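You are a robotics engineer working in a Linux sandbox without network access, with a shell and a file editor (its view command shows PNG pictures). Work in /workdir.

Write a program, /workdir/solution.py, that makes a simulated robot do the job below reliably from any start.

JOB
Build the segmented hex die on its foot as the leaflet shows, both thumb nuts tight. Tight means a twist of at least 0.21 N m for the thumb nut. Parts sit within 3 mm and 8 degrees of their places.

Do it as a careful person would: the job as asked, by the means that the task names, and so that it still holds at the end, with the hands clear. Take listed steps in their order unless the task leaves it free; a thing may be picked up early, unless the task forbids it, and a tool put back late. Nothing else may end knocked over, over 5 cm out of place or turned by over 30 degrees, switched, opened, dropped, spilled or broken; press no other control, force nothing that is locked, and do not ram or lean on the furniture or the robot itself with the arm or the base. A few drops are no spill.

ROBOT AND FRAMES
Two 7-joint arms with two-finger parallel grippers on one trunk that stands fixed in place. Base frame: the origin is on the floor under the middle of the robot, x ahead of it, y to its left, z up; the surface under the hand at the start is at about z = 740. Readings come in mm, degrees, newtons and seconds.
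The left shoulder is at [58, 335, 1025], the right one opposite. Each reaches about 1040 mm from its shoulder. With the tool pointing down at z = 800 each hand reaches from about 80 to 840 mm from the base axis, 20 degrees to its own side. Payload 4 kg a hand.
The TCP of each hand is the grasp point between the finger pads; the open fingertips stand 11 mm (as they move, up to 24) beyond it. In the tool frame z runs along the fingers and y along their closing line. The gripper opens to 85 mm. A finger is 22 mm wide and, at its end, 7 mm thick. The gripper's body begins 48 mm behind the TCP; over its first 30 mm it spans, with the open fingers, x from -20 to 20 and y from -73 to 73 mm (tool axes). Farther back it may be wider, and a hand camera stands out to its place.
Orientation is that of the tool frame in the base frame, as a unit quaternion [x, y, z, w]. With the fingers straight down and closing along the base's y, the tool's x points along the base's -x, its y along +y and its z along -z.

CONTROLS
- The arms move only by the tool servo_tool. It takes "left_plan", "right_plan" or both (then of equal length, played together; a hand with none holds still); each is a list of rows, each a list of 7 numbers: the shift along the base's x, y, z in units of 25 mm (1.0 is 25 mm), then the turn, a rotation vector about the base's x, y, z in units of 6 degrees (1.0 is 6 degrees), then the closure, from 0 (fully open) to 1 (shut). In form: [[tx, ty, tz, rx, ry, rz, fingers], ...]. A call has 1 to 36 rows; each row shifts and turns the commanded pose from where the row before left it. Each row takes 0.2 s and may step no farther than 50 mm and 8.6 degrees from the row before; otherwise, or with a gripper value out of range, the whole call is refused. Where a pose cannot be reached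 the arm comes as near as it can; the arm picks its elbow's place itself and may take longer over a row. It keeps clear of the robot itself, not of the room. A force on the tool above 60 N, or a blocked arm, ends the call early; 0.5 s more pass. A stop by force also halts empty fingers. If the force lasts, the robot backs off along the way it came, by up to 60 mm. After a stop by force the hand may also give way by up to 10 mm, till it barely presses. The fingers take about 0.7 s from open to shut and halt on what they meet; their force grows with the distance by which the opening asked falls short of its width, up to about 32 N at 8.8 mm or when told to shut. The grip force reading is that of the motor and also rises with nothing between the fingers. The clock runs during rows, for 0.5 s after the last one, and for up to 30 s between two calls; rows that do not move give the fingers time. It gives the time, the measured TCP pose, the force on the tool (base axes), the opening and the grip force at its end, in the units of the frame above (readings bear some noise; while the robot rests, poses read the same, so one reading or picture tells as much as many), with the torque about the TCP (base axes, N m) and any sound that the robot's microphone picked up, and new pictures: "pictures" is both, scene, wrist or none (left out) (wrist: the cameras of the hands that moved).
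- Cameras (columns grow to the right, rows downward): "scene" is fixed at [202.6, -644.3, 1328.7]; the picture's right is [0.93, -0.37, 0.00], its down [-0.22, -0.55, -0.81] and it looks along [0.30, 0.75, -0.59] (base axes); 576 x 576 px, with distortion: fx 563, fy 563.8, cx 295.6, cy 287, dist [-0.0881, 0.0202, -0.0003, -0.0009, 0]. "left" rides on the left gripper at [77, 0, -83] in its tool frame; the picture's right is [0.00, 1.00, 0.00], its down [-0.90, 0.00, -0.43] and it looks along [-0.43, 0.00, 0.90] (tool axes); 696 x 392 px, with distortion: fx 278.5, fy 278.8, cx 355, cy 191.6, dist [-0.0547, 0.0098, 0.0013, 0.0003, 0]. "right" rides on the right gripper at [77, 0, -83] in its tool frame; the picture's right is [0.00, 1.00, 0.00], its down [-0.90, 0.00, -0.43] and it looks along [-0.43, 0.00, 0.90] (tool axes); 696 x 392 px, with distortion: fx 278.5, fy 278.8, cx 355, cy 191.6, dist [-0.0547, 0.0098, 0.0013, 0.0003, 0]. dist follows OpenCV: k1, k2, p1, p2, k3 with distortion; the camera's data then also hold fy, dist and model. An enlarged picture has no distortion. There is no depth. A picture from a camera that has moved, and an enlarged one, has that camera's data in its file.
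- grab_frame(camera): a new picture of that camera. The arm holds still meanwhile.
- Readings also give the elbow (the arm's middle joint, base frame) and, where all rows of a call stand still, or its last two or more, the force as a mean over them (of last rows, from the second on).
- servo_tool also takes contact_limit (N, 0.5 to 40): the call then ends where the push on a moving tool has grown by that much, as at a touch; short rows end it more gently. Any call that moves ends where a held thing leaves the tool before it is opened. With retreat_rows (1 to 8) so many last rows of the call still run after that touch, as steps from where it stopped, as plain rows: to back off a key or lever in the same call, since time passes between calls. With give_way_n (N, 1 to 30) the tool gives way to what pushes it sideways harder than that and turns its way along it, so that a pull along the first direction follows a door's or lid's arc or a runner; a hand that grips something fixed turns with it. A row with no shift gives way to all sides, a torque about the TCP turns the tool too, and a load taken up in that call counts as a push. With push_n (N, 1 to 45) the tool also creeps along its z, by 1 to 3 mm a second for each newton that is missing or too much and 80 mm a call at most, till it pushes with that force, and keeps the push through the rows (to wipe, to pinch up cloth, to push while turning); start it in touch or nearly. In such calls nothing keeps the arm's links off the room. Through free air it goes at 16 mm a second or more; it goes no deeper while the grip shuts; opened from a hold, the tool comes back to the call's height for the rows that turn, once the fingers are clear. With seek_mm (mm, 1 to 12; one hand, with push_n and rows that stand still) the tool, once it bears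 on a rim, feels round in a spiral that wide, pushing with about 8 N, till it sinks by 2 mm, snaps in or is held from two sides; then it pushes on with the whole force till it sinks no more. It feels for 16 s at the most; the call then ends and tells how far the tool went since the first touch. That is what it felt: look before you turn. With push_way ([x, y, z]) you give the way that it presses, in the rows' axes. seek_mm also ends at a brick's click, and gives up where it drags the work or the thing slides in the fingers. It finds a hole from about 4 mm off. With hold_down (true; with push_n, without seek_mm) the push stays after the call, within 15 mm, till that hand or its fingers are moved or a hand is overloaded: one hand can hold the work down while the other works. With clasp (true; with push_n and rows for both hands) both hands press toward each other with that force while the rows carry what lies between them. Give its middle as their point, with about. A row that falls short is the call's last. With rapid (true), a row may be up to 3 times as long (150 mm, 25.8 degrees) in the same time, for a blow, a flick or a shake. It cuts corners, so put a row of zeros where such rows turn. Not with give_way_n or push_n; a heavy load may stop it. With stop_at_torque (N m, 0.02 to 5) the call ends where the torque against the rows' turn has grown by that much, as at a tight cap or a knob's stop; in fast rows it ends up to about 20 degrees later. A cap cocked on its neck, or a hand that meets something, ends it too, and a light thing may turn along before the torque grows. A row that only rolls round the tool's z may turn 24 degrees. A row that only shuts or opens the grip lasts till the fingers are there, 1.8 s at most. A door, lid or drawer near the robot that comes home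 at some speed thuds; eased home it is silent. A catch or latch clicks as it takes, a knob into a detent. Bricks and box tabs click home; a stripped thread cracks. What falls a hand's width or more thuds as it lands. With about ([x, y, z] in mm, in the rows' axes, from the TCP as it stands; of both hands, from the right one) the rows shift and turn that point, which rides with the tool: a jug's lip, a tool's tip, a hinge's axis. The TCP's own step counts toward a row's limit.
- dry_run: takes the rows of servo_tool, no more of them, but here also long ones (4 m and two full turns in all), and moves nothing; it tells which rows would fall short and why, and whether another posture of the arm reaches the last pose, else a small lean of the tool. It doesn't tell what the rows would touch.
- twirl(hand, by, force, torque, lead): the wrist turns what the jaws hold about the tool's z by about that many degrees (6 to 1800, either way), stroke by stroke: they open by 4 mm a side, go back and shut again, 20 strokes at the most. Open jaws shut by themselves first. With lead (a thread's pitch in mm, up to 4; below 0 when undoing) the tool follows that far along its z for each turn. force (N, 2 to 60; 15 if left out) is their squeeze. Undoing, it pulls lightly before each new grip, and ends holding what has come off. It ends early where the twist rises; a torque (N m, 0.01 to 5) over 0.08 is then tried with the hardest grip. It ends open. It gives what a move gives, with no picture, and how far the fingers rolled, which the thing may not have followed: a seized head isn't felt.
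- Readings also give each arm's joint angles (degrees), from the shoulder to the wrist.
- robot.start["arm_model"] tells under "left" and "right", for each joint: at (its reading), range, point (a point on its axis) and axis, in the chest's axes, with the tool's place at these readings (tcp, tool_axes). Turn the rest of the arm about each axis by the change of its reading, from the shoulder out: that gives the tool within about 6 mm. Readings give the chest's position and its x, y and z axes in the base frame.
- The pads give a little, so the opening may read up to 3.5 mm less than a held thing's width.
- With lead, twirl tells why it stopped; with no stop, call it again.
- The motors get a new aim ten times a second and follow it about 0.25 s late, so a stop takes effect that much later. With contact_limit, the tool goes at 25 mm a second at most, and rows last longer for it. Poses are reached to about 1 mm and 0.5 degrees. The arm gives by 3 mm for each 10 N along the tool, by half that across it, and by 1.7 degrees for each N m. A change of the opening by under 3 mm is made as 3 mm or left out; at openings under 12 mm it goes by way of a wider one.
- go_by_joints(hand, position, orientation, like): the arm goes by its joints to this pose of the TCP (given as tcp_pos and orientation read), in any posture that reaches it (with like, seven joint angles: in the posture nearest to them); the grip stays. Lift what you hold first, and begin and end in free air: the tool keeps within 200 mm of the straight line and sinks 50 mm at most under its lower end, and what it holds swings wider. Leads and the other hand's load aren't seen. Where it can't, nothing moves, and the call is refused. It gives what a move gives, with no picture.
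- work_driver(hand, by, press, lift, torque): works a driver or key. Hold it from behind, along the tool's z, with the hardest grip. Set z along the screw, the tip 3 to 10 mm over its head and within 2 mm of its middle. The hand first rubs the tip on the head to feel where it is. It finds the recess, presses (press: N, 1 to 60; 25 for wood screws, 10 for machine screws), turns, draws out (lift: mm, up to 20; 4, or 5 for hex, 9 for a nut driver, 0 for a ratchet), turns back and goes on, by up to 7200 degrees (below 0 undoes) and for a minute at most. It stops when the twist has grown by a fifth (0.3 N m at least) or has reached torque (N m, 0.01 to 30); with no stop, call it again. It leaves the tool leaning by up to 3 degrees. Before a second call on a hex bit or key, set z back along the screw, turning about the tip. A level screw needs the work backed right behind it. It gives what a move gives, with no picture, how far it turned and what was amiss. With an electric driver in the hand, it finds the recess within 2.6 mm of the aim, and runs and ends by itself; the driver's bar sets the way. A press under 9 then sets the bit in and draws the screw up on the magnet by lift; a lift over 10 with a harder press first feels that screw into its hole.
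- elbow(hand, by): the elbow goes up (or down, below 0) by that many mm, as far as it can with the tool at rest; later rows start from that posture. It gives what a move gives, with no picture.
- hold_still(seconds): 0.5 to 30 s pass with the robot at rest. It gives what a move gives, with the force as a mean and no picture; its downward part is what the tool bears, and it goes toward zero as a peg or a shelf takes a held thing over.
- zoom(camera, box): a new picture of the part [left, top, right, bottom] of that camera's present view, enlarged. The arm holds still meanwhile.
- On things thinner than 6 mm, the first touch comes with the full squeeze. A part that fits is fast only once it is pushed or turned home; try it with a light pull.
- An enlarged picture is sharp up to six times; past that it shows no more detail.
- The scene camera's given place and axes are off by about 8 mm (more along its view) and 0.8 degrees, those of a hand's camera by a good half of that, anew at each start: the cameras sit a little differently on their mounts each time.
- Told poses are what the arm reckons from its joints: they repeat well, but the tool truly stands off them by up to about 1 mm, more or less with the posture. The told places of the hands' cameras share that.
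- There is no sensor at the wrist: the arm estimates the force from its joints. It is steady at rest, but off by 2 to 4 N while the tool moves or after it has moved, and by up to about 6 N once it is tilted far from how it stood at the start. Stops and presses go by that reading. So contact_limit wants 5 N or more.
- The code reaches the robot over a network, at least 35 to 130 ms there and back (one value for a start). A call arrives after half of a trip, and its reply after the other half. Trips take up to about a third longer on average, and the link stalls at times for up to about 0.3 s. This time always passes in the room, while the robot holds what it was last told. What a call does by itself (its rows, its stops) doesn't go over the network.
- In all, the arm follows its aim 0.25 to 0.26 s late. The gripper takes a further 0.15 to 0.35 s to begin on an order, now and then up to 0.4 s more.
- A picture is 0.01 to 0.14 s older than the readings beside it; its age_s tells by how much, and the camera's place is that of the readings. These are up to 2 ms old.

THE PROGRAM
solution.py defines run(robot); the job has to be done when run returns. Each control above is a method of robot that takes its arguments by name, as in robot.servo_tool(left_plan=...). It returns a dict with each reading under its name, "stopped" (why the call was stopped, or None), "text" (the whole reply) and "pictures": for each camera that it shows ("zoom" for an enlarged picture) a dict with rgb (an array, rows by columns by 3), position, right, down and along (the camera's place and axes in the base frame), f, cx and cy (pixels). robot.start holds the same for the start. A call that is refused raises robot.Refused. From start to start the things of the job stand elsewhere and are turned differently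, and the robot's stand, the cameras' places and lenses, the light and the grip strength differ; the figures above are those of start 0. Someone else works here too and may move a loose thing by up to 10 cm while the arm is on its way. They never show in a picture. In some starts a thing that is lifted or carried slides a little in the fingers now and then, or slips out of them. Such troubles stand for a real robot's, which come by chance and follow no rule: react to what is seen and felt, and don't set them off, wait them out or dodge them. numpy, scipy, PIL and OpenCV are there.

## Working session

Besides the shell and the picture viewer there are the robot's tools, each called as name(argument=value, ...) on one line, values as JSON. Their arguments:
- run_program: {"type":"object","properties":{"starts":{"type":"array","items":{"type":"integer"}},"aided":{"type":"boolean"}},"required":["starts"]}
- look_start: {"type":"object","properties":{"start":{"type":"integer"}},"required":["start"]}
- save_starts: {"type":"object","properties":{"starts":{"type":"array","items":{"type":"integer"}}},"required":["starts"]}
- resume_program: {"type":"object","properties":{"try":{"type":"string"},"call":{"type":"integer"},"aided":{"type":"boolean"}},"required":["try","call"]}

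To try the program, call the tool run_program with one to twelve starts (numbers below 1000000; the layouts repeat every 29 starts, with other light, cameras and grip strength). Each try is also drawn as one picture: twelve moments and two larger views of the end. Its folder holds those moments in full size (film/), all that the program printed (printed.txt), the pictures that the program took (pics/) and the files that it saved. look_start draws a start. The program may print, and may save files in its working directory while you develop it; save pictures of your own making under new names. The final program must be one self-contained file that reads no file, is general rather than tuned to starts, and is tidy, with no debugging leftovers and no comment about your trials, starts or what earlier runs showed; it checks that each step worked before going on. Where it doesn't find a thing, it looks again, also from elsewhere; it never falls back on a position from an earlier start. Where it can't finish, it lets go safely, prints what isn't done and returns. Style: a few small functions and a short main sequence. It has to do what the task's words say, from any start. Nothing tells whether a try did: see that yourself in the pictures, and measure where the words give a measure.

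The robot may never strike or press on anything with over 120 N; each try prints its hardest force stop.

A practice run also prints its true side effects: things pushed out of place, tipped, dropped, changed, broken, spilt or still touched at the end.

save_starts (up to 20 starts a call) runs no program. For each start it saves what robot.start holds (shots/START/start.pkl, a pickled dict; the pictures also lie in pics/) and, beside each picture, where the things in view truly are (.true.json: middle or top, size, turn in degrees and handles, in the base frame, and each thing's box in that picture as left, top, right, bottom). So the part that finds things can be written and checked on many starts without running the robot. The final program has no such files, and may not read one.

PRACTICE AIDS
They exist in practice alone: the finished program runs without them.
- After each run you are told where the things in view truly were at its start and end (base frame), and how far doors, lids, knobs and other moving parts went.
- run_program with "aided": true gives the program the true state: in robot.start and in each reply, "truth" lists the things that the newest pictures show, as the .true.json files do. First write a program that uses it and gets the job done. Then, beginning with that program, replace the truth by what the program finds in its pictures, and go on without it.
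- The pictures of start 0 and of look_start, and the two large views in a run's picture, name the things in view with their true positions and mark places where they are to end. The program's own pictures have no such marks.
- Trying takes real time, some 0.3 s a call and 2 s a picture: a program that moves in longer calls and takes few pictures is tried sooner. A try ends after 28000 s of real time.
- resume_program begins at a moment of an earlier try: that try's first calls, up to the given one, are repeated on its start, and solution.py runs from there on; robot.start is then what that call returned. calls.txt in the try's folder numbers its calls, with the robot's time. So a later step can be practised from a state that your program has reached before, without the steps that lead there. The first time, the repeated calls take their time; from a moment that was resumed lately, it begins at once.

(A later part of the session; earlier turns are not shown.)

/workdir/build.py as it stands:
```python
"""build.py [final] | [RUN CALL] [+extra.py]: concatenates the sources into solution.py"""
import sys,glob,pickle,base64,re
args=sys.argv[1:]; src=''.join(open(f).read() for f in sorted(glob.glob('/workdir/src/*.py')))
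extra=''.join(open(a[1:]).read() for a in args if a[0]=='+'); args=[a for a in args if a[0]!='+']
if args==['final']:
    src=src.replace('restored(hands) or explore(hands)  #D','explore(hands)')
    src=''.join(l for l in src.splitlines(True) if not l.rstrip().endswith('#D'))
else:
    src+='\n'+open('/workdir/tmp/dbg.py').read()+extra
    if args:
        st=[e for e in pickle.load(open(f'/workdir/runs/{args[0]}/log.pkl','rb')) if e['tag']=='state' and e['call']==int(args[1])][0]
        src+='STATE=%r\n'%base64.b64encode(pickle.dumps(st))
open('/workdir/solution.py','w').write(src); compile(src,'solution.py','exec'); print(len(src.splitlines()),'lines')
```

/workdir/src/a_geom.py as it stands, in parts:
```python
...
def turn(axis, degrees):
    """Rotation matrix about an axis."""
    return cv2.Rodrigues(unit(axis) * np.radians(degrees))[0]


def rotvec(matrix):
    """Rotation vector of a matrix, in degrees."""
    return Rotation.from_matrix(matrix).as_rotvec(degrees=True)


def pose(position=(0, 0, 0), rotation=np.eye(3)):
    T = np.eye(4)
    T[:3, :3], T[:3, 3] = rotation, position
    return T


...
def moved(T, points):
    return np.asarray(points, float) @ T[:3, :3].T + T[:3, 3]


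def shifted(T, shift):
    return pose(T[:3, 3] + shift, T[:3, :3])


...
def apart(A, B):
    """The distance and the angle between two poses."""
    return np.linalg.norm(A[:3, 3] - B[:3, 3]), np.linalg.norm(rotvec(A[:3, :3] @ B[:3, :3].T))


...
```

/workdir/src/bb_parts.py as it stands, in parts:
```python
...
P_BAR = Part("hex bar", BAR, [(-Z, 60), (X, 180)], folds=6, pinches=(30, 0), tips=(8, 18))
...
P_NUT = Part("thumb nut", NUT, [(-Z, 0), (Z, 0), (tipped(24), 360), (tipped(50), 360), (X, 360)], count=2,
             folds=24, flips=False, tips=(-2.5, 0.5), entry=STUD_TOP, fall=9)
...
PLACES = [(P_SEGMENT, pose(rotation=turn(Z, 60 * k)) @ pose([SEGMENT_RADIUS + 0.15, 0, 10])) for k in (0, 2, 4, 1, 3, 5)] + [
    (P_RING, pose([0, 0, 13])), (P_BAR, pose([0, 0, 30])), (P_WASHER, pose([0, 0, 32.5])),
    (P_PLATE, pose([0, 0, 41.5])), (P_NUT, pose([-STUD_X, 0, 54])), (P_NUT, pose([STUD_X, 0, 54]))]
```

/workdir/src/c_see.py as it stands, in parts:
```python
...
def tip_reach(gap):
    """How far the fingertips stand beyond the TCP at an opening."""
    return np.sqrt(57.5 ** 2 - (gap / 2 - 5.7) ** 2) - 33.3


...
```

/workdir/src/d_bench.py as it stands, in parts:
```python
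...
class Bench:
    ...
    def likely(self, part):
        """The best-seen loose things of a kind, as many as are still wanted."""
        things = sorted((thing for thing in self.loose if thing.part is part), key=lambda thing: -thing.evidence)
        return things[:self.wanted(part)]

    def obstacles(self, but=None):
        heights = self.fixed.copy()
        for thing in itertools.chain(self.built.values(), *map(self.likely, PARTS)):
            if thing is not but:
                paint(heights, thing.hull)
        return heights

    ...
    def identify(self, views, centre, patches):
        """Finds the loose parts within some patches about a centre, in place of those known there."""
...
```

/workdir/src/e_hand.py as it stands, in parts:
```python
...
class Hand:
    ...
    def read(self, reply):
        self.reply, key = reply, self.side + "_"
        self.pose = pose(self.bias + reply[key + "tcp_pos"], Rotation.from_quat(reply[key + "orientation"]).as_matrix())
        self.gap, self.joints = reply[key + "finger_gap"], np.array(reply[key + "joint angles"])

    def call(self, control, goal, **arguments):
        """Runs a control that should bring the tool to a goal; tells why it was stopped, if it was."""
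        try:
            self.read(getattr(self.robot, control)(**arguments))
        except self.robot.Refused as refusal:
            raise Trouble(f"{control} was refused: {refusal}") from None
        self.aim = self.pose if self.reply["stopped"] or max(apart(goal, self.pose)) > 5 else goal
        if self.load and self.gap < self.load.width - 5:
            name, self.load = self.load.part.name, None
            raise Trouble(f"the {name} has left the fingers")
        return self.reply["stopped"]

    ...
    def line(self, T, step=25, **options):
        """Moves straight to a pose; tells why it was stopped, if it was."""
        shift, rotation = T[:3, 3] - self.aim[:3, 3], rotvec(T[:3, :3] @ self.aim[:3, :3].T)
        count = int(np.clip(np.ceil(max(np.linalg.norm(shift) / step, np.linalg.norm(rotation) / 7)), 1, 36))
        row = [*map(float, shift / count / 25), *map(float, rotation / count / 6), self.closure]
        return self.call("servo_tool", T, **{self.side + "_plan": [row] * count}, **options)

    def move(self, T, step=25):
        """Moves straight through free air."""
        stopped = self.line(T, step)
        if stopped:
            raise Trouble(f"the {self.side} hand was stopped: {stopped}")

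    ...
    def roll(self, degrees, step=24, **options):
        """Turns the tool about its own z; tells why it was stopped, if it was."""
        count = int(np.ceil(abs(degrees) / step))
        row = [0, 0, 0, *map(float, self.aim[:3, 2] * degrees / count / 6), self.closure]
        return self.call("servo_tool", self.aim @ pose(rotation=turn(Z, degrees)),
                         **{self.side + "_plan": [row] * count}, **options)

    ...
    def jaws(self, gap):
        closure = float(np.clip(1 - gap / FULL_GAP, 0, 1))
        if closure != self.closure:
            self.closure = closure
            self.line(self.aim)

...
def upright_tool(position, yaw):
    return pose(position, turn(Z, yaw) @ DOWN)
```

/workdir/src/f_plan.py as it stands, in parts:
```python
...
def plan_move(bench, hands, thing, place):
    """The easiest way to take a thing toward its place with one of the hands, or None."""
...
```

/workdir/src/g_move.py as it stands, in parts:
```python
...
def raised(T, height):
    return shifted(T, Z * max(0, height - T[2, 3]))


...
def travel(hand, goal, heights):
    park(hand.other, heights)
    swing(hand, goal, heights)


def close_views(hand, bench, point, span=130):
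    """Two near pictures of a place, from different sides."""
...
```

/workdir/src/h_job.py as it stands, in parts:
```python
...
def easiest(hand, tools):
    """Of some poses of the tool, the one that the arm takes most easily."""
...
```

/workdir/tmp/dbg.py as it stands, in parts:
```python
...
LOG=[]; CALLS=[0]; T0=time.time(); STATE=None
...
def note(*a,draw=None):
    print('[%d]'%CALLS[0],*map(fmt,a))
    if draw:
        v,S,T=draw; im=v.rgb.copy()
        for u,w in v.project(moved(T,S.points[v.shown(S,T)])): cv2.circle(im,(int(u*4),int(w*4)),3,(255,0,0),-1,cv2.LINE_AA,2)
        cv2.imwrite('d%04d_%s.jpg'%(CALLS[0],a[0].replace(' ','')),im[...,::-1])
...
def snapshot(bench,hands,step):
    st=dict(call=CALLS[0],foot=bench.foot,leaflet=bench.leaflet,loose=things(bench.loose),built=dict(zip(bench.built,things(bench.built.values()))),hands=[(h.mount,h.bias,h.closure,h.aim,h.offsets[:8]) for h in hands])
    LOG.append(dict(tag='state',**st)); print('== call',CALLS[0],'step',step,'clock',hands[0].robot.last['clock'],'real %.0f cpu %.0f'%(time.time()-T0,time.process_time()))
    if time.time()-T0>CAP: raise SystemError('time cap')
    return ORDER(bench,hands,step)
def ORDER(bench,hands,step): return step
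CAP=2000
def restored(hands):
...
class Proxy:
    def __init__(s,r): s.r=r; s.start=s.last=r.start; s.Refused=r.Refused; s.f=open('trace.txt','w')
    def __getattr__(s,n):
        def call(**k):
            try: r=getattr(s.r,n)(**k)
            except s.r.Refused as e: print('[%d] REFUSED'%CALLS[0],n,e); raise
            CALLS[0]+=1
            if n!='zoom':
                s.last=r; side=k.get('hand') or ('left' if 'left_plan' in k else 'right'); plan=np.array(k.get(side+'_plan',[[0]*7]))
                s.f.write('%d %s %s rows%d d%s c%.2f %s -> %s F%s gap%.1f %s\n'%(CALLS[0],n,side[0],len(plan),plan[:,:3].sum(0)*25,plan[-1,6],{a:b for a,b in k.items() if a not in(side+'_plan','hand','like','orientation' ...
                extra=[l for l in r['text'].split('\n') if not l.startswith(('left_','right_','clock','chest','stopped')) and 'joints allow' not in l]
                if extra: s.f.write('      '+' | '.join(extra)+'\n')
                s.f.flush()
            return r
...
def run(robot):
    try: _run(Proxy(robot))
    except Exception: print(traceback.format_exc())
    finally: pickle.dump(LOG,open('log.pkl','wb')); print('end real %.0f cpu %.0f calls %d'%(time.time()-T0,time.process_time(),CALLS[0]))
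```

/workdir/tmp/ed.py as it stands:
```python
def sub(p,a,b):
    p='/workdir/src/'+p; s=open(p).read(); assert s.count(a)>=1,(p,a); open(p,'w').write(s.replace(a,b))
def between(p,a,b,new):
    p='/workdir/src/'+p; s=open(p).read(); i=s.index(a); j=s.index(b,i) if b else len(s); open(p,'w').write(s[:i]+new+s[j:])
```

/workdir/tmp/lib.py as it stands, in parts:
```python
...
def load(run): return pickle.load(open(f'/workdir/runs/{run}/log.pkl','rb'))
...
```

```bash
cd /workdir && cat > tmp/x2.py <<'E'
def ORDER(bench,hands,step):
    if 10 in bench.built: raise SystemExit
    return 10
def tq(hand): return hand.reply[hand.side+'_torque'][2]
def screw_down(hand, seat):
    height = (hand.pose @ hand.load.pose)[2, 3]
    hand.load = None
    def regrip(deep=2):
        hand.jaws(36)
        yaw = np.degrees(np.arctan2(-hand.aim[1, 0], -hand.aim[0, 0]))
        hand.move(upright_tool([*seat[:2, 3], max(height, seat[2, 3] + 0.6) - deep + tip_reach(27.4)], yaw))
        hand.roll(-140 - hand.joints[6] * hand.sign)
        hand.jaws(0)
    def stroke(deg,step,lim):
        before=hand.pose; j=hand.joints[6]; t=hand.reply['clock']; t0=tq(hand)
        s=hand.roll(deg,step,stop_at_torque=lim)
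        note('stroke',deg,step,lim,'j7',j,hand.joints[6],'turned',rotvec(before[:3,:3].T@hand.pose[:3,:3])[2]%360,'dz',hand.pose[2,3]-before[2,3],'tq',t0,tq(hand),'dt',hand.reply['clock']-t,(s or '')[:70])
        return s
    for k in range(9):
        regrip()
        s=stroke(312,24,(0.1,0.15,0.2,0.25,0.25,0.25,0.25,0.25,0.25)[k])
        if not s: height -= 1.25*312/360
    height=0
    for lim,step in ((0.15,4),(0.25,4),(0.3,4),(0.4,4),(0.5,4),(0.3,12),(0.4,12),(0.5,12),(0.7,12)):
        regrip(); stroke(120,step,lim)
    for t in (0.25,0.35,0.5):
        regrip(); t0=time.time()
        s=hand.call('twirl',hand.aim,hand=hand.side,by=60,force=60,torque=t); hand.closure=0.5; hand.aim=hand.pose
        note('twirl',t,s,hand.reply['text'].split('\n')[-3:],time.time()-t0)
E
python build.py 009_start11 87 +tmp/x2.py
```

```text
1522 lines
```

resume_program(try="009_start11", call=87)

```text
start 11: the program ran to its end; ended at 244 s after 1 calls; force stops 0; side effects: none; picture: runs/010_start11/film.png
truly, at the start (base frame, mm): carbide segment middle [596.0, -63.0, 770.0], turned 128.0 degrees; carbide segment middle [571.0, -217.0, 770.0], turned -15.0 degrees; carbide segment middle [611.0, -130.0, 770.0], turned -96.0 degrees; carbide segment middle [652.0, 166.0, 770.0], turned 98.0 degrees; carbide segment middle [684.0, 67.0, 770.0], turned -17.0 degrees; carbide segment middle [434.0, 2.0, 770.0], turned -158.0 degrees; stress ring middle [435.0, 128.0, 765.0], turned 171.0 degrees; hexagon setting bar middle [669.0, -82.0, 782.0], turned 97.0 degrees; face washer middle [554.0, 199.0, 756.0], turned -38.0 degrees; clamp plate middle [643.0, 260.0, 764.0], turned -90.0 degrees; thumb nut middle [534.0, -56.0, 760.0], turned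 178.0 degrees; thumb nut middle [629.0, 121.0, 760.0], turned 77.0 degrees; die foot middle [555.0, 60.0, 794.0], turned -90.0 degrees; hex die board middle [555.0, 60.0, 750.0], turned -90.0 degrees
truly, at the end (base frame, mm): carbide segment middle [596.0, -63.0, 770.0], turned 128.0 degrees; carbide segment middle [571.0, -217.0, 770.0], turned -15.0 degrees; carbide segment middle [611.0, -130.0, 770.0], turned -96.0 degrees; carbide segment middle [652.0, 165.0, 770.0], turned 98.0 degrees; carbide segment middle [684.0, 67.0, 770.0], turned -17.0 degrees; carbide segment middle [434.0, 2.0, 770.0], turned -158.0 degrees; stress ring middle [435.0, 128.0, 765.0], turned 171.0 degrees; hexagon setting bar middle [669.0, -82.0, 782.0], turned 97.0 degrees; face washer middle [554.0, 199.0, 756.0], turned -38.0 degrees; clamp plate middle [555.0, 60.0, 818.0], turned -90.0 degrees; thumb nut middle [534.0, -56.0, 760.0], turned 178.0 degrees; thumb nut middle [629.0, 121.0, 760.0], turned 77.0 degrees; die foot middle [555.0, 60.0, 794.0], turned -90.0 degrees; hex die board middle [555.0, 60.0, 750.0], turned -90.0 degrees; hex die leaflet middle [838.0, 186.0, 873.0], turned -97.0 degrees; cloth middle [676.0, -620.0, 761.0], its own corners [[586.0, -705.0, 750.0], [586.0, -599.0, 747.0], [754.0, -614.0, 741.0], [688.0, -723.0, 746.0]], 23% lying open
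== call 87 step 0 clock 242.5 real 239 cpu 1
Traceback (most recent call last):
  File "solution.py", line 1490, in run
    try: _run(Proxy(robot))
         ~~~~^^^^^^^^^^^^^^
  File "solution.py", line 1433, in run
    assemble(bench, hands)
    ~~~~~~~~^^^^^^^^^^^^^^
  File "solution.py", line 1422, in assemble
    advance(bench, hands, step)
    ~~~~~~~^^^^^^^^^^^^^^^^^^^^
  File "solution.py", line 1389, in advance
    thing, move = choose(bench, hands, step)
                  ~~~~~~^^^^^^^^^^^^^^^^^^^^
  File "solution.py", line 1377, in choose
    found = bench.identify(close_views(hand, bench, thing.centre), thing.centre, (1, 1))
                           ~~~~~~~~~~~^^^^^^^^^^^^^^^^^^^^^^^^^^^
  File "solution.py", line 1067, in close_views
    views.append(hand.view(point, span))
                 ~~~~~~~~~^^^^^^^^^^^^^
  File "solution.py", line 1484, in _logged
    v=_view(self,point,span)
  File "solution.py", line 798, in view
    lens = self.robot.start["pictures"][self.side]
           ~~~~~~~~~~~~~~~~~~~~~~~~~~~~^^^^^^^^^^^
KeyError: 'left'

end real 241 cpu 1 calls 88
```

```bash
cd /workdir && python - <<'E'
s=open('tmp/dbg.py').read()
s=s.replace("""    def __init__(s,r): s.r=r; s.start=s.last=r.start; s.Refused=r.Refused; s.f=open('trace.txt','w')
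""","""    def __init__(s,r):
        s.r=r; s.start=s.last=dict(r.start); s.Refused=r.Refused; s.f=open('trace.txt','w')
        if STATE: s.start['pictures']={c:r.grab_frame(camera=c)['pictures'][c] for c in ('left','right')}
""")
s=s.replace("""    print('[%d]'%CALLS[0],*map(fmt,a))
""","""    print('[%d]'%CALLS[0],*map(fmt,a),file=NOTES,flush=True)
""").replace("LOG=[];","NOTES=open('notes.txt','w'); LOG=[];")
s=s.replace("""print('== call',CALLS[0],'step',step,'clock',hands[0].robot.last['clock'],'real %.0f cpu %.0f'%(time.time()-T0,time.process_time()))
    if time.time()-T0>CAP: raise SystemError('time cap')""","""note('== step',step,'clock',hands[0].robot.last['clock'],'real %.0f cpu %.0f'%(time.time()-T0,time.process_time()))
    if time.time()-T0>CAP: raise Done""")
s=s.replace("def ORDER","class Done(BaseException): pass\ndef ORDER")
s=s.replace("    except Exception: print(traceback.format_exc())","    except Done: pass\n    except Exception: print(traceback.format_exc()[-700:])")
s=s.replace("print('[%d] REFUSED'%CALLS[0],n,e)","note('REFUSED',n,e)")
s=s.replace("""'end real %.0f cpu %.0f calls %d'%(time.time()-T0,time.process_time(),CALLS[0]))""","""'end real %.0f cpu %.0f calls %d mem %d'%(time.time()-T0,time.process_time(),CALLS[0],__import__('resource').getrusage(0).ru_maxrss/1024))""")
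s=s.replace("CAP=2000","CAP=6000")
open('tmp/dbg.py','w').write(s)
E
sed -i 's/raise SystemExit/raise Done/' tmp/x2.py; python build.py 009_start11 87 +tmp/x2.py
```

```text
1526 lines
```

resume_program(try="009_start11", call=87)

```text
start 11: the program ran to its end; ended at 557 s after 134 calls; force stops 0; side effects: none; picture: runs/011_start11/film.png
truly, at the start (base frame, mm): carbide segment middle [596.0, -63.0, 770.0], turned 128.0 degrees; carbide segment middle [571.0, -217.0, 770.0], turned -15.0 degrees; carbide segment middle [611.0, -130.0, 770.0], turned -96.0 degrees; carbide segment middle [652.0, 166.0, 770.0], turned 98.0 degrees; carbide segment middle [684.0, 67.0, 770.0], turned -17.0 degrees; carbide segment middle [434.0, 2.0, 770.0], turned -158.0 degrees; stress ring middle [435.0, 128.0, 765.0], turned 171.0 degrees; hexagon setting bar middle [669.0, -82.0, 782.0], turned 97.0 degrees; face washer middle [554.0, 199.0, 756.0], turned -38.0 degrees; clamp plate middle [643.0, 260.0, 764.0], turned -90.0 degrees; thumb nut middle [534.0, -56.0, 760.0], turned 178.0 degrees; thumb nut middle [629.0, 121.0, 760.0], turned 77.0 degrees; die foot middle [555.0, 60.0, 794.0], turned -90.0 degrees; hex die board middle [555.0, 60.0, 750.0], turned -90.0 degrees
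truly, at the end (base frame, mm): carbide segment middle [596.0, -63.0, 770.0], turned 128.0 degrees; carbide segment middle [571.0, -217.0, 770.0], turned -15.0 degrees; carbide segment middle [611.0, -130.0, 770.0], turned -96.0 degrees; carbide segment middle [652.0, 166.0, 770.0], turned 98.0 degrees; carbide segment middle [684.0, 67.0, 770.0], turned -17.0 degrees; carbide segment middle [434.0, 2.0, 770.0], turned -158.0 degrees; stress ring middle [435.0, 128.0, 765.0], turned 171.0 degrees; hexagon setting bar middle [669.0, -82.0, 782.0], turned 97.0 degrees; face washer middle [554.0, 199.0, 756.0], turned -38.0 degrees; clamp plate middle [554.0, 61.0, 818.0], turned -90.0 degrees; thumb nut middle [534.0, -56.0, 760.0], turned 178.0 degrees; thumb nut middle [555.0, 111.0, 830.0], turned 40.0 degrees; die foot middle [555.0, 61.0, 794.0], turned -90.0 degrees; hex die board middle [555.0, 60.0, 750.0], turned -90.0 degrees; hex die leaflet middle [838.0, 186.0, 873.0], turned -97.0 degrees; cloth middle [676.0, -620.0, 761.0], its own corners [[586.0, -705.0, 750.0], [586.0, -599.0, 747.0], [754.0, -614.0, 741.0], [688.0, -723.0, 746.0]], 23% lying open
end real 1084 cpu 3 calls 219 mem 183
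```

```bash
cd /workdir; cut -c1-260 runs/011_start11/notes.txt
```

```text
[87] == step 0 clock 242.50 real 4 cpu 1
[91] close thumb nut 0.59 [628.83 122.29 760.38] [ 0.  0. -1.] (left 0.22 () False)
[95] last look (95.01 0.60) [0.28 0.07 0.27]
[98] gripped 28.10 27.40 [-0.08 -0.02 -0.32] 0.00
[100] load 0.63 [ 0.37  0.12 -0.41] [-0.7  -0.85  0.07] (107.15 93.96 93.18 92.74)
[105] load 0.64 [ 0.04 -0.11  0.03] [ 0.37  0.31 -0.12] (111.40 97.86 97.97 97.48)
[105] foot [-0.19 -0.18 -0.  ] (132.99 0.69)
[107] lowered thumb nut [ 0.31 -0.22  7.98] tips 58.83
[112] stroke 312 24 0.10 j7 -86.20 141.60 turned 312.05 dz -0.80 tq 0.30 0.25 dt 4.80 
[117] stroke 312 24 0.15 j7 -58.00 22.30 turned 124.75 dz -0.40 tq 0.14 0.05 dt 3.10 stopped in row 6 (left hand): the torque grew by the amount asked; the
[122] stroke 312 24 0.20 j7 -96.20 138.10 turned 311.96 dz -1.10 tq 0.27 0.23 dt 4.80 
[127] stroke 312 24 0.25 j7 -61.20 165.30 turned 311.88 dz -0.90 tq 0.20 0.26 dt 5.40 
[132] stroke 312 24 0.25 j7 -56.20 171.20 turned 312.06 dz -1.00 tq 0.19 0.26 dt 7.90 
[137] stroke 312 24 0.25 j7 -52.40 172.40 turned 312.09 dz -0.30 tq 0.15 0.29 dt 9.50 
[142] stroke 312 24 0.25 j7 -52.90 171.30 turned 311.74 dz -0.90 tq 0.23 0.33 dt 7.90 
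[147] stroke 312 24 0.25 j7 -53.50 84.70 turned 194.24 dz -1.20 tq 0.24 0.14 dt 3.40 stopped in row 9 (left hand): the torque grew by the amount asked; the
[152] stroke 312 24 0.25 j7 -84.80 145.40 turned 311.89 dz 0.60 tq 0.26 0.30 dt 8.20 
[157] stroke 120 4 0.15 j7 -59.40 -41.20 turned 20.75 dz -0.20 tq 0.34 0.06 dt 1.90 stopped in row 7 (left hand): the torque grew by the amount asked; the
[162] stroke 120 4 0.25 j7 -131.40 -21.70 turned 119.71 dz -0.50 tq 0.26 0.48 dt 10.90 
[167] stroke 120 4 0.30 j7 -127.90 -64.20 turned 67.80 dz -0.30 tq 0.32 0.23 dt 6.60 stopped in row 18 (left hand): the torque grew by the amount asked; th
[172] stroke 120 4 0.40 j7 -135.10 -22.40 turned 120.10 dz -0.20 tq 0.38 0.34 dt 7.00 
[177] stroke 120 4 0.50 j7 -132.00 -19.40 turned 120.02 dz -1.10 tq 0.30 0.29 dt 7.30 
[182] stroke 120 12 0.30 j7 -132.40 -23.80 turned 120.01 dz 0.00 tq 0.28 0.06 dt 4.50 
[187] stroke 120 12 0.40 j7 -130.50 -19.30 turned 119.71 dz -0.50 tq 0.29 0.29 dt 3.30 
[192] stroke 120 12 0.50 j7 -130.90 -19.50 turned 119.60 dz -0.40 tq 0.26 0.34 dt 4.20 
[197] stroke 120 12 0.70 j7 -131.60 -21.90 turned 120.19 dz -0.50 tq 0.23 0.40 dt 2.90 
[202] twirl 0.25 None (chest axes: [[1.0, 0.0, 0.0], [0.0, 1.0, 0.0], [0.0, 0.0, 1.0]] fingers rolled: 60.0 strokes: 2) 63.03
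[207] twirl 0.35 None (chest axes: [[1.0, 0.0, 0.0], [0.0, 1.0, 0.0], [0.0, 0.0, 1.0]] fingers rolled: 60.0 strokes: 1) 27.99
[212] twirl 0.50 None (chest axes: [[1.0, 0.0, 0.0], [0.0, 1.0, 0.0], [0.0, 0.0, 1.0]] fingers rolled: 60.0 strokes: 1) 24.39
[219] sits thumb nut 0.62 [-0.53  0.32  0.58] 1.01
[219] == step 0 clock 556.40 real 1084 cpu 3
```

```bash
cd /workdir && cat > tmp/x3.py <<'E'
def tq(hand): return hand.reply[hand.side+'_torque'][2]
def fz(hand): return hand.reply[hand.side+'_contact_force'][2]
def ORDER(bench,hands,step):
    if 10 in bench.built: raise Done
    hand=hands[1]; nut=min(bench.likely(P_NUT),key=lambda t:-t.centre[1])
    at=nut.centre.copy(); at[2]=760
    tool=easiest(hand,[upright_tool(at+(4+tip_reach(27.4))*Z,y) for y in range(0,360,30)])
    travel(hand,shifted(tool,30*Z),bench.obstacles())
    for L in (12,18,24,30,38):
        hand.jaws(36); hand.move(tool); hand.jaws(0); z=hand.pose[2,3]; f=fz(hand)
        s=hand.line(shifted(tool,-(0.3*L+4)*Z),0.6,contact_limit=L)
        note('push',L,'dz',hand.pose[2,3]-z,'F',f,fz(hand),hand.reply['left_finger_force'],(s or '')[:50])
    hand.jaws(36); hand.move(shifted(tool,50*Z))
    return 10
def screw_down(hand, seat):
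    height = (hand.pose @ hand.load.pose)[2, 3]
    hand.load = None
    OPEN=1-35/85
    def rows(deg,step,c,dz=0):
        n=int(np.ceil(abs(deg)/step)); return [[0,0,dz/n/25,0,0,-deg/n/6,c]]*n
    def go(plan,**k):
        hand.closure=plan[-1][6]; t=hand.reply['clock']; t0=time.time(); j=hand.joints[6]
        s=hand.call('servo_tool',hand.aim,**{hand.side+'_plan':plan},**k); hand.aim=hand.pose
        note('stroke',k,'j7',j,hand.joints[6],'at',hand.pose[:3,3]-seat[:3,3],'tq',tq(hand),'gap',hand.gap,'dt',hand.reply['clock']-t,time.time()-t0,(s or '')[:70],[t.get('turn_deg',t) for t in hand.reply.get('truth') or [] if t['name']=='thumb nut' and np.linalg.norm(t['centre']-seat[:3,3])<20])
        return s
    def centre():
        yaw = np.degrees(np.arctan2(-hand.aim[1, 0], -hand.aim[0, 0]))
        hand.move(upright_tool([*seat[:2, 3], max(height, seat[2, 3]) - 2.5 + tip_reach(27.4)], yaw))
    hand.jaws(35); centre(); hand.roll(-130 - hand.joints[6] * hand.sign); hand.roll(-130 - hand.joints[6] * hand.sign)
    for k in range(9):
        go([[0]*6+[1]]+rows(288,24,1,-1 if k<8 else 0)+[[0]*6+[OPEN]]+rows(-288,24,OPEN))
    height=0
    for lim,c in ((0.2,1),(0.3,1),(0.4,1),(0.5,1),(0.6,1),(0.3,1),(0.4,1),(0.15,OPEN),(0.2,OPEN)):
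        hand.jaws(35); centre(); hand.roll(-100 - hand.joints[6] * hand.sign)
        go(rows(32,8,OPEN)+rows(128,8,c),stop_at_torque=lim)
    raise Done
E
python build.py 009_start11 87 +tmp/x3.py
```

```text
1533 lines
```

resume_program(try="009_start11", call=87)

```text
start 11: the program ran to its end; ended at 489 s after 93 calls; force stops 0; side effects: none; picture: runs/012_start11/film.png
truly, at the start (base frame, mm): carbide segment middle [596.0, -63.0, 770.0], turned 128.0 degrees; carbide segment middle [571.0, -217.0, 770.0], turned -15.0 degrees; carbide segment middle [611.0, -130.0, 770.0], turned -96.0 degrees; carbide segment middle [652.0, 166.0, 770.0], turned 98.0 degrees; carbide segment middle [684.0, 67.0, 770.0], turned -17.0 degrees; carbide segment middle [434.0, 2.0, 770.0], turned -158.0 degrees; stress ring middle [435.0, 128.0, 765.0], turned 171.0 degrees; hexagon setting bar middle [669.0, -82.0, 782.0], turned 97.0 degrees; face washer middle [554.0, 199.0, 756.0], turned -38.0 degrees; clamp plate middle [643.0, 260.0, 764.0], turned -90.0 degrees; thumb nut middle [534.0, -56.0, 760.0], turned 178.0 degrees; thumb nut middle [629.0, 121.0, 760.0], turned 77.0 degrees; die foot middle [555.0, 60.0, 794.0], turned -90.0 degrees; hex die board middle [555.0, 60.0, 750.0], turned -90.0 degrees
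truly, at the end (base frame, mm): carbide segment middle [596.0, -63.0, 770.0], turned 128.0 degrees; carbide segment middle [571.0, -217.0, 770.0], turned -15.0 degrees; carbide segment middle [611.0, -130.0, 770.0], turned -96.0 degrees; carbide segment middle [652.0, 166.0, 770.0], turned 98.0 degrees; carbide segment middle [684.0, 67.0, 770.0], turned -17.0 degrees; carbide segment middle [434.0, 2.0, 770.0], turned -158.0 degrees; stress ring middle [435.0, 128.0, 765.0], turned 171.0 degrees; hexagon setting bar middle [669.0, -82.0, 782.0], turned 97.0 degrees; face washer middle [554.0, 199.0, 756.0], turned -38.0 degrees; clamp plate middle [555.0, 61.0, 818.0], turned -90.0 degrees; thumb nut middle [534.0, -56.0, 760.0], turned 178.0 degrees; thumb nut middle [555.0, 111.0, 830.0], turned 44.0 degrees; die foot middle [555.0, 61.0, 794.0], turned -90.0 degrees; hex die board middle [555.0, 60.0, 750.0], turned -90.0 degrees; hex die leaflet middle [838.0, 186.0, 873.0], turned -97.0 degrees; cloth middle [676.0, -620.0, 761.0], its own corners [[586.0, -705.0, 750.0], [586.0, -599.0, 747.0], [754.0, -614.0, 741.0], [688.0, -723.0, 746.0]], 23% lying open
end real 534 cpu 3 calls 178 mem 183
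```

```bash
cd /workdir; cut -c1-260 runs/012_start11/notes.txt
```

```text
[87] == step 0 clock 242.50 real 4 cpu 1
[93] push 12 dz -1.00 F 1.20 0.50 23.90 stopped in row 13 (left hand): the force on the to
[97] push 18 dz -2.50 F 0.10 12.20 23.90 
[101] push 24 dz -0.50 F 0.10 6.20 24.10 
[105] push 30 dz -6.60 F 1.00 11.90 23.70 
[109] push 38 dz -0.80 F 1.00 11.30 23.50 
[116] close thumb nut 0.58 [628.76 123.19 760.38] [ 0.  0. -1.] (left 0.23 () False)
[119] last look (97.06 0.61) [ 0.   -0.2   0.16]
[122] gripped 28.10 27.40 [-0.12  0.35 -0.52] 0.00
[124] load 0.65 [ 0.2   0.06 -0.42] [-0.11 -0.69  0.08] (114.64 97.01 97.21 95.63)
[129] load 0.69 [ 0.25  0.03 -0.2 ] [0.01 0.49 0.01] (125.57 107.17 108.25 108.11)
[129] foot [ 0.14 -0.17  0.  ] (131.25 0.64)
[131] lowered thumb nut [ 0.31 -0.58  8.12] tips 58.53
[136] stroke {} j7 -126.80 -132.10 at [-0.19  0.34 28.91] tq 0.26 gap 35.30 dt 9.70 18.72  ()
[137] stroke {} j7 -132.10 -130.90 at [ 0.11  0.64 26.71] tq 0.35 gap 34.70 dt 9.60 18.37  ()
[138] stroke {} j7 -130.90 -130.90 at [ 0.11  0.34 26.11] tq 0.26 gap 35.30 dt 9.50 18.46  ()
[139] stroke {} j7 -130.90 -133.20 at [ 0.11  0.54 24.71] tq 0.29 gap 34.70 dt 9.80 20.43  ()
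[140] stroke {} j7 -133.20 -131.10 at [ 0.11 -0.16 23.71] tq 0.23 gap 35.30 dt 9.40 18.15  ()
[141] stroke {} j7 -131.10 -132.80 at [ 0.31  0.64 21.71] tq 0.29 gap 34.70 dt 9.60 17.06  ()
[142] stroke {} j7 -132.80 -132.80 at [-0.29  0.34 20.91] tq 0.28 gap 35.30 dt 9.70 21.26  ()
[143] stroke {} j7 -132.80 -133.20 at [-0.29  0.54 20.11] tq 0.28 gap 34.70 dt 9.60 17.45  ()
[144] stroke {} j7 -133.20 -130.70 at [-0.09  0.74 20.21] tq 0.25 gap 34.70 dt 9.60 15.93  ()
[147] stroke {'stop_at_torque': 0.2} j7 -110.70 -81.20 at [ 0.01  0.34 19.81] tq 0.19 gap 27.50 dt 1.80 2.65 stopped in row 5 (left hand): the torque grew by the amount asked; the ()
[151] stroke {'stop_at_torque': 0.3} j7 -92.50 44.30 at [-0.09 -0.26 21.21] tq 0.54 gap 28.10 dt 7.40 16.65  ()
[155] stroke {'stop_at_torque': 0.4} j7 -72.00 68.20 at [-0.19 -0.26 21.01] tq 0.32 gap 28.10 dt 6.10 13.49  ()
[159] stroke {'stop_at_torque': 0.5} j7 -79.00 62.30 at [ 0.31 -0.06 21.21] tq 0.50 gap 28.10 dt 6.50 24.32  ()
[163] stroke {'stop_at_torque': 0.6} j7 -81.10 61.80 at [ 0.01  0.34 21.21] tq 0.35 gap 28.10 dt 4.50 9.34  ()
[167] stroke {'stop_at_torque': 0.3} j7 -82.10 61.70 at [-0.19  0.34 20.91] tq 0.40 gap 28.10 dt 7.00 27.46  ()
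[171] stroke {'stop_at_torque': 0.4} j7 -82.80 61.50 at [ 0.41 -0.56 21.21] tq 0.37 gap 28.10 dt 6.60 26.63  ()
[175] stroke {'stop_at_torque': 0.15} j7 -82.80 -77.30 at [-0.39 -0.06 21.11] tq 0.20 gap 34.70 dt 0.90 2.72 stopped in row 3 (left hand): the torque grew by the amount asked; the ()
[178] stroke {'stop_at_torque': 0.2} j7 -98.00 50.30 at [ 0.01 -0.06 21.11] tq 0.33 gap 34.70 dt 4.90 10.81  ()
```

```bash
cd /workdir && sed -n '1,40p' runs/012_start11/trace.txt | cut -c1-400
```

```text
88 go_by_joints l rows1 d[0 0 0] c0.00 {'position': [627.4438236732892, 122.69588888958992, 852.240758688307]} -> [627.1, 121.8, 852.0] F[-0.2, 0.0, 1.1] gap85.1 
89 servo_tool l rows2 d[  0.   0. -35.] c0.00 {} -> [627.5, 122.9, 817.1] F[0.6, -2.0, 0.6] gap85.1 
90 servo_tool l rows1 d[0. 0. 0.] c0.58 {} -> [627.5, 122.9, 817.1] F[0.6, -1.9, 0.7] gap36.4 
91 servo_tool l rows2 d[  0.   0. -30.] c0.58 {} -> [627.2, 122.6, 786.9] F[0.5, -1.1, 1.0] gap36.4 
92 servo_tool l rows1 d[0. 0. 0.] c1.00 {} -> [627.4, 122.6, 787.4] F[0.6, -1.1, 1.2] gap28.1 
93 servo_tool l rows13 d[ 0.   0.  -7.6] c1.00 {'contact_limit': 12} -> [627.8, 122.5, 786.4] F[0.8, -1.5, 0.5] gap28.1 stopped in row 13 (left hand): the force on the tool changed by as much as was asked; the commanded pose now lies on the row's line, as far along as the tool got
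94 servo_tool l rows1 d[0. 0. 0.] c0.58 {} -> [627.8, 122.4, 786.5] F[0.6, -1.6, 0.5] gap36.7 
95 servo_tool l rows1 d[-0.36  0.2   0.84] c0.58 {} -> [626.7, 122.6, 787.5] F[1.0, -1.5, -0.1] gap36.7 
96 servo_tool l rows1 d[0. 0. 0.] c1.00 {} -> [626.7, 122.5, 787.5] F[0.7, -1.4, 0.1] gap28.1 
97 servo_tool l rows16 d[ 0.   0.  -9.4] c1.00 {'contact_limit': 18} -> [627.2, 122.5, 785.0] F[-3.4, 0.5, 12.2] gap28.1 
98 servo_tool l rows1 d[0. 0. 0.] c0.58 {} -> [627.6, 122.5, 784.9] F[0.4, -1.2, 0.1] gap36.7 
99 servo_tool l rows1 d[0.24 0.2  2.24] c0.58 {} -> [627.3, 122.8, 780.2] F[-0.1, -1.3, 0.0] gap36.7 
100 servo_tool l rows1 d[0. 0. 0.] c1.00 {} -> [626.9, 122.9, 779.7] F[0.0, -0.9, 0.1] gap28.1 
101 servo_tool l rows7 d[ 0.14 -0.1  -4.16] c1.00 {'contact_limit': 24} -> [627.0, 122.9, 779.2] F[-2.3, -0.1, 6.2] gap28.1 
102 servo_tool l rows1 d[0. 0. 0.] c0.58 {} -> [627.0, 122.8, 779.3] F[0.2, -1.0, 0.0] gap36.7 
103 servo_tool l rows1 d[ 0.   0.  11.2] c0.58 {} -> [627.2, 122.7, 786.2] F[-0.6, -0.7, 0.1] gap36.7 
104 servo_tool l rows1 d[0. 0. 0.] c1.00 {} -> [627.5, 122.6, 787.7] F[-0.5, -1.0, 1.0] gap28.1 
105 servo_tool l rows22 d[  0.   0. -13.] c1.00 {'contact_limit': 30} -> [627.8, 122.6, 781.1] F[-2.5, -0.5, 11.9] gap28.1 
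106 servo_tool l rows1 d[0. 0. 0.] c0.58 {} -> [627.4, 122.8, 781.1] F[-0.4, -1.5, 0.7] gap36.7 
107 servo_tool l rows1 d[-0.36  0.1   6.14] c0.58 {} -> [626.5, 123.0, 779.5] F[-0.1, -1.0, 0.7] gap36.7 
108 servo_tool l rows1 d[0. 0. 0.] c1.00 {} -> [626.6, 123.0, 779.7] F[-0.1, -0.9, 1.0] gap28.1 
109 servo_tool l rows13 d[ 0.94 -0.3  -7.66] c1.00 {'contact_limit': 38} -> [628.1, 122.7, 778.9] F[-4.8, 0.3, 11.3] gap28.1 
110 servo_tool l rows1 d[0. 0. 0.] c0.58 {} -> [628.3, 122.7, 778.7] F[-0.5, -0.8, 0.6] gap36.7 
111 servo_tool l rows3 d[-0.66 -0.   58.34] c0.58 {} -> [627.4, 123.1, 829.8] F[-0.2, 0.2, -0.1] gap36.7 
112 servo_tool l rows1 d[0. 0. 0.] c0.00 {} -> [627.5, 123.0, 829.8] F[-0.2, 0.3, 0.2] gap85.1 
113 go_by_joints l rows1 d[0 0 0] c0.00 {'position': [627.4438236732892, 122.69588888958992, 909.9832397460938]} -> [626.9, 122.4, 910.2] F[1.1, 0.1, 0.0] gap85.1 
115 go_by_joints l rows1 d[0 0 0] c0.00 {'position': [627.4438236732892, 122.69588888958992, 909.9832397460938]} -> [627.6, 122.8, 909.6] F[0.1, 0.0, 0.1] gap85.1 
117 go_by_joints l rows1 d[0 0 0] c0.00 {'position': [628.0212226774734, 122.95089762483155, 826.1239984344007]} -> [627.6, 123.3, 825.6] F[0.3, -1.1, 0.5] gap85.1 
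118 servo_tool l rows1 d[0. 0. 0.] c0.58 {} -> [628.1, 123.1, 825.9] F[0.5, -1.2, 0.9] gap35.6 
120 servo_tool l rows1 d[  0.   -0.2 -15. ] c0.58 {} -> [628.5, 122.6, 811.2] F[0.8, -1.2, 0.7] gap35.6 
121 servo_tool l rows8 d[  0.  -0. -30.] c0.58 {'contact_limit': 10} -> [627.9, 123.2, 780.5] F[0.4, -0.4, 0.2] gap35.6 
122 servo_tool l rows1 d[0. 0. 0.] c1.00 {} -> [627.9, 123.1, 780.6] F[0.6, -0.7, -0.2] gap28.1 
123 servo_tool l rows6 d[ 0.  0. 45.] c1.00 {} -> [628.0, 122.9, 826.3] F[0.4, -0.5, -1.2] gap28.1 
125 servo_tool l rows2 d[ 0.    0.   35.18] c1.00 {} -> [627.8, 123.0, 861.0] F[-1.0, -0.2, -1.7] gap28.1 
126 servo_tool l rows2 d[ 0.  0. 35.] c1.00 {} -> [628.7, 123.1, 896.2] F[1.0, -0.6, -1.2] gap28.1 
127 go_by_joints l rows1 d[0 0 0] c0.00 {'position': [553.6301083223998, 111.57990019916815, 896.3]} -> [553.7, 111.5, 896.4] F[1.0, -0.2, -0.5] gap28.1 
128 servo_tool l rows2 d[  0.     0.   -25.12] c1.00 {} -> [553.9, 111.1, 871.2] F[0.3, -0.6, 0.6] gap28.1 
130 servo_tool l rows1 d[ 0.06 -0.1  -0.2 ] c1.00 {} -> [554.2, 111.0, 871.3] F[0.2, -1.1, 0.3] gap28.1 
131 servo_tool l rows12 d[  0.   0. -24.] c1.00 {'contact_limit': 7} -> [554.0, 110.9, 858.1] F[0.4, -0.7, 1.9] gap28.1 stopped in row 10 (left hand): the force on the tool changed by as much as was asked; the commanded pose now lies on the row's line, as far along as the tool got
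132 servo_tool l rows1 d[0. 0. 0.] c0.59 {} -> [554.1, 111.6, 858.1] F[0.4, -1.0, 1.1] gap35.3 
```

```bash
cd /workdir && python - <<'E'
exec(open('tmp/ed.py').read())
sub('e_hand.py','''        self.aim = self.pose if self.reply["stopped"] or max(apart(goal, self.pose)) > 5 else goal
''','''        self.aim = self.pose if self.reply["stopped"] or "commanded pose" in self.reply["text"] else goal
''')
E
grep -ho "[a-z ;:]*commanded pose[a-z ,']*" runs/*/trace.txt runs/00[2-7]*/printed.txt | sort | uniq -c; grep -ih "short" runs/*/trace.txt runs/00[2-7]*/printed.txt | cut -c1-300 | head -5
cat > tmp/x4.py <<'E'
def tq(hand): return hand.reply[hand.side+'_torque'][2]
def F(hand): return np.array(hand.reply[hand.side+'_contact_force'])
def ORDER(bench,hands,step):
    hand=hands[1]; hand.aim=hand.pose; hand.closure=1-35/85
    seat=bench.foot@PLACES[10][1]; R=hand.aim[:3,:3]
    hand.move(shifted(hand.aim,25*Z)); hand.jaws(0)
    # E1 friction of the tips on the plate
    spot=moved(bench.foot,[30,0,46]); tool=upright_tool(spot+24.2*Z,90)
    hand.move(raised(hand.aim,880)); hand.move(pose(spot+60*Z,R)); hand.move(pose(spot+24.2*Z+3*Z,R))
    hand.move(pose(spot+24.2*Z-9*Z,R),2); f0=F(hand); note('press',f0,hand.pose[:3,3]-hand.aim[:3,3])
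    for d in (4,4,-8,-4,-4):
        hand.move(shifted(hand.aim,d*X),1); note('drag',d,F(hand),hand.pose[:3,3]-hand.aim[:3,3])
    hand.move(pose(spot+70*Z,R))
    # top press twist
    hand.jaws(21); top=pose(seat[:3,3]+(8+tip_reach(21))*Z,R)
    for lim in (0.25,0.35,0.45):
        hand.move(shifted(top,25*Z)); hand.move(shifted(top,2*Z))
        hand.move(shifted(top,-18*Z),3); note('top press',F(hand),hand.pose[:3,3]-top[:3,3],tq(hand),hand.gap)
        s=hand.roll(40,4,stop_at_torque=lim); note('twist',lim,F(hand),hand.pose[:3,3]-top[:3,3],tq(hand),hand.gap,(s or '')[:70])
    hand.move(shifted(top,60*Z))
    # E2 slip on the bar
    bar=bench.likely(P_BAR)[0]; bench.identify(close_views(hand,bench,bar.centre),bar.centre,(1,1)); bar=bench.likely(P_BAR)[0]
    m=plan_move(bench,[hand],bar,bench.foot@PLACES[7][1]); tool=m.T@m.G
    travel(hand,shifted(tool,45*Z),bench.obstacles()); hand.jaws(28)
    for up in (16,-8):
        hand.move(shifted(tool,up*Z)); hand.jaws(0); z=hand.pose[2,3]
        for k in range(3):
            hand.move(shifted(hand.aim,-6*Z),1); note('bar',up,F(hand),hand.pose[2,3]-z,hand.aim[2,3]-z,hand.gap)
        hand.move(shifted(hand.aim,8*Z)); hand.jaws(28)
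    raise Done
E
python build.py 012_start11 87 +tmp/x4.py
```

```text
     88 : the force on the tool changed by as much as was asked; the commanded pose now lies on the row's line, as far along as the tool got
      1 : the force on the tool changed by as much as was asked; the commanded pose now lies on the row's line, as far along as the tool got 
      4 : the held thing left the tool; the commanded pose is now the measured one
      1 : the held thing left the tool; the commanded pose is now the measured one 
      1 : the held thing left the tool; the commanded pose is now the measured one clock
      6 : the torque grew by the amount asked; the commanded pose is now the measured one
right hand would fall short: row 1 (row 1: joint 4 at its end (1 is at the shoulder); short by 259.0 mm and 0.0 degrees; no clear posture reaches the last pose from here)
1527 lines
```

resume_program(try="012_start11", call=146)

```text
start 11: the program ran to its end; ended at 484 s after 49 calls; force stops 0; side effects: none; picture: runs/013_start11/film.png
truly, at the start (base frame, mm): carbide segment middle [596.0, -63.0, 770.0], turned 128.0 degrees; carbide segment middle [571.0, -217.0, 770.0], turned -15.0 degrees; carbide segment middle [611.0, -130.0, 770.0], turned -96.0 degrees; carbide segment middle [652.0, 166.0, 770.0], turned 98.0 degrees; carbide segment middle [684.0, 67.0, 770.0], turned -17.0 degrees; carbide segment middle [434.0, 2.0, 770.0], turned -158.0 degrees; stress ring middle [435.0, 128.0, 765.0], turned 171.0 degrees; hexagon setting bar middle [669.0, -82.0, 782.0], turned 97.0 degrees; face washer middle [554.0, 199.0, 756.0], turned -38.0 degrees; clamp plate middle [643.0, 260.0, 764.0], turned -90.0 degrees; thumb nut middle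 [534.0, -56.0, 760.0], turned 178.0 degrees; thumb nut middle [629.0, 121.0, 760.0], turned 77.0 degrees; die foot middle [555.0, 60.0, 794.0], turned -90.0 degrees; hex die board middle [555.0, 60.0, 750.0], turned -90.0 degrees
truly, at the end (base frame, mm): carbide segment middle [596.0, -63.0, 770.0], turned 128.0 degrees; carbide segment middle [571.0, -217.0, 770.0], turned -15.0 degrees; carbide segment middle [611.0, -130.0, 770.0], turned -96.0 degrees; carbide segment middle [652.0, 166.0, 770.0], turned 98.0 degrees; carbide segment middle [684.0, 67.0, 770.0], turned -17.0 degrees; carbide segment middle [434.0, 2.0, 770.0], turned -158.0 degrees; stress ring middle [435.0, 128.0, 765.0], turned 171.0 degrees; hexagon setting bar middle [672.0, -83.0, 782.0], turned 97.0 degrees; face washer middle [554.0, 199.0, 756.0], turned -38.0 degrees; clamp plate middle [555.0, 61.0, 818.0], turned -90.0 degrees; thumb nut middle [534.0, -56.0, 760.0], turned 178.0 degrees; thumb nut middle [555.0, 111.0, 830.0], turned 48.0 degrees; die foot middle [555.0, 61.0, 794.0], turned -90.0 degrees; hex die board middle [555.0, 60.0, 750.0], turned -90.0 degrees; hex die leaflet middle [838.0, 186.0, 873.0], turned -97.0 degrees; cloth middle [676.0, -620.0, 761.0], its own corners [[586.0, -705.0, 750.0], [586.0, -599.0, 747.0], [754.0, -614.0, 741.0], [688.0, -723.0, 746.0]], 23% lying open
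end real 802 cpu 4 calls 134 mem 182
```

```bash
cd /workdir; cut -c1-260 runs/013_start11/notes.txt; sed -n '140,150p' runs/012_start11/calls.txt
```

```text
[87] == step 0 clock 405.20 real 537 cpu 1
[93] press [-3.7  1.5 17.8] [-0.5  -0.33  9.22]
[94] drag 4 [-9.8  3.  19. ] [-3.   -0.53  9.12]
[95] drag 4 [-10.    1.7  19.2] [-2.5  -1.73  8.82]
[96] drag -8 [ 4.9 -2.2 15.2] [ 5.   -1.53  8.92]
[97] drag -4 [ 8.  -1.4 14.1] [ 6.4  -0.93  9.32]
[98] drag -4 [ 8.3 -0.8 14.9] [ 6.1  -0.13  9.22]
[103] top press [-5.3  1.3 34.7] [ 1.21 -0.03  0.32] 0.32 19.60
[104] twist 0.25 [ 0.3 -0.4  2.1] [ 2.61 -5.73  0.82] 0.19 14.80 stopped in row 10 (left hand): the torque grew by the amount asked; th
[107] top press [-6.6  0.2 32.6] [ 1.31 -1.23 -0.28] 0.42 23.90
[108] twist 0.35 [ 0.5 -1.3  3.4] [ 2.81 -1.03  0.62] 0.36 17.30 stopped in row 2 (left hand): the held thing left the tool; the comman
[111] top press [-7.   0.4 35.8] [ 1.41 -0.53 -0.48] 0.28 25.60
[112] twist 0.45 [-0.2 -0.3  2.9] [ 4.31 -5.23  0.52] 0.31 21.20 stopped in row 9 (left hand): the held thing left the tool; the comman
[123] bar 16 [-2.2  0.5  6.8] 0.00 -6.07 23.20
[124] bar 16 [-3.6  1.7 12.9] -0.40 -12.07 23.20
[125] bar 16 [-3.   1.8 14. ] -4.60 -18.07 23.20
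[130] bar -8 [-2.1  0.6  6.7] 0.20 -6.17 23.20
[131] bar -8 [-3.2  1.3 13.2] -0.20 -12.17 23.20
[132] bar -8 [-2.6 -0.2 14.7] -4.30 -18.17 23.20
140 347.5 s servo_tool
141 357.3 s servo_tool
142 366.7 s servo_tool
143 376.3 s servo_tool
144 386.0 s servo_tool
145 395.6 s servo_tool
146 405.2 s servo_tool
147 405.9 s servo_tool
148 406.9 s servo_tool
149 408.7 s servo_tool
150 409.8 s servo_tool
```

```bash
cd /workdir && python -c "
import json,glob
for t in json.load(open(glob.glob('shots/11/pics/*left.true.json')[0])):
    if 'nut' in str(t): print(t)
" | head -3
cat > tmp/x5.py <<'E'
def tq(hand): return hand.reply[hand.side+'_torque'][2]
def F(hand): return np.array(hand.reply[hand.side+'_contact_force'])
def ORDER(bench,hands,step):
    hand=hands[1]; hand.aim=hand.pose; OPEN=hand.closure=1-35/85
    seat=bench.foot@PLACES[10][1]
    def theta(tag):
        r=hand.robot.grab_frame(camera='left')
        note(tag,[{k:v for k,v in t.items() if 'turn' in k or k=='centre'} for t in r.get('truth') or [] if t['name']=='thumb nut' and np.linalg.norm(t['centre']-seat[:3,3])<20],'tq',tq(hand),'F',F(hand),'gap',hand.gap,'j7',hand.joints[6],hand.pose[:3,3]-seat[:3,3],'%.0f'%(time.time()-T0))
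    def rows(deg,step,c):
        n=int(np.ceil(abs(deg)/step)); return [[0,0,0,0,0,-deg/n/6,c]]*n
    def go(plan,**k):
        hand.closure=plan[-1][6]
        s=hand.call('servo_tool',hand.aim@pose(rotation=turn(Z,-6*sum(r[5] for r in plan))),left_plan=plan,**k)
    def centre():
        yaw = np.degrees(np.arctan2(-hand.aim[1, 0], -hand.aim[0, 0]))
        hand.move(upright_tool([*seat[:2, 3], seat[2, 3] - 2.5 + tip_reach(27.4)], yaw))
    S=[[0]*6+[1]]; O=[[0]*6+[OPEN]]
    centre(); hand.roll(120); theta('start')
    for k in range(3): go(S+rows(-30,6,1)+O); theta('loosen 30')
    for f,by in ((4,120),(10,50)):
        s=hand.call('twirl',hand.aim,hand='left',by=by,force=f,torque=0.05); hand.aim=hand.pose; theta('twirl %d %s'%(f,hand.reply['text'].split('\n')[-3:]))
    hand.closure=0.5; hand.jaws(35); centre(); hand.roll(-120-hand.joints[6])
    for k in range(3): go(S+rows(30,6,1)+O); theta('slow 30')
    for k in range(2): go(S+rows(144,24,1)+O+rows(-144,24,OPEN)); theta('fast 144')
    for k in range(2):
        go((rows(24,24,OPEN)+rows(72,24,1)+O+rows(-96,24,OPEN))*3); theta('impacts 3')
    R=hand.aim[:3,:3]; hand.move(shifted(hand.aim,25*Z)); hand.jaws(0)
    top=pose(seat[:3,3]+(8+tip_reach(0))*Z,R)
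    hand.move(shifted(top,1*Z)); hand.roll(-100-hand.joints[6]); 
    for N in (30,45):
        hand.call('servo_tool',hand.aim,left_plan=rows(0.01,1,1)*3+rows(60,6,1),push_n=N); theta('pushed %d'%N); hand.aim=hand.pose
        hand.move(shifted(hand.aim,40*Z)); theta('after'); hand.move(pose(top[:3,3]+1*Z,hand.aim[:3,:3]))
    raise Done
E
python build.py 012_start11 87 +tmp/x5.py
```

```text
1530 lines
```

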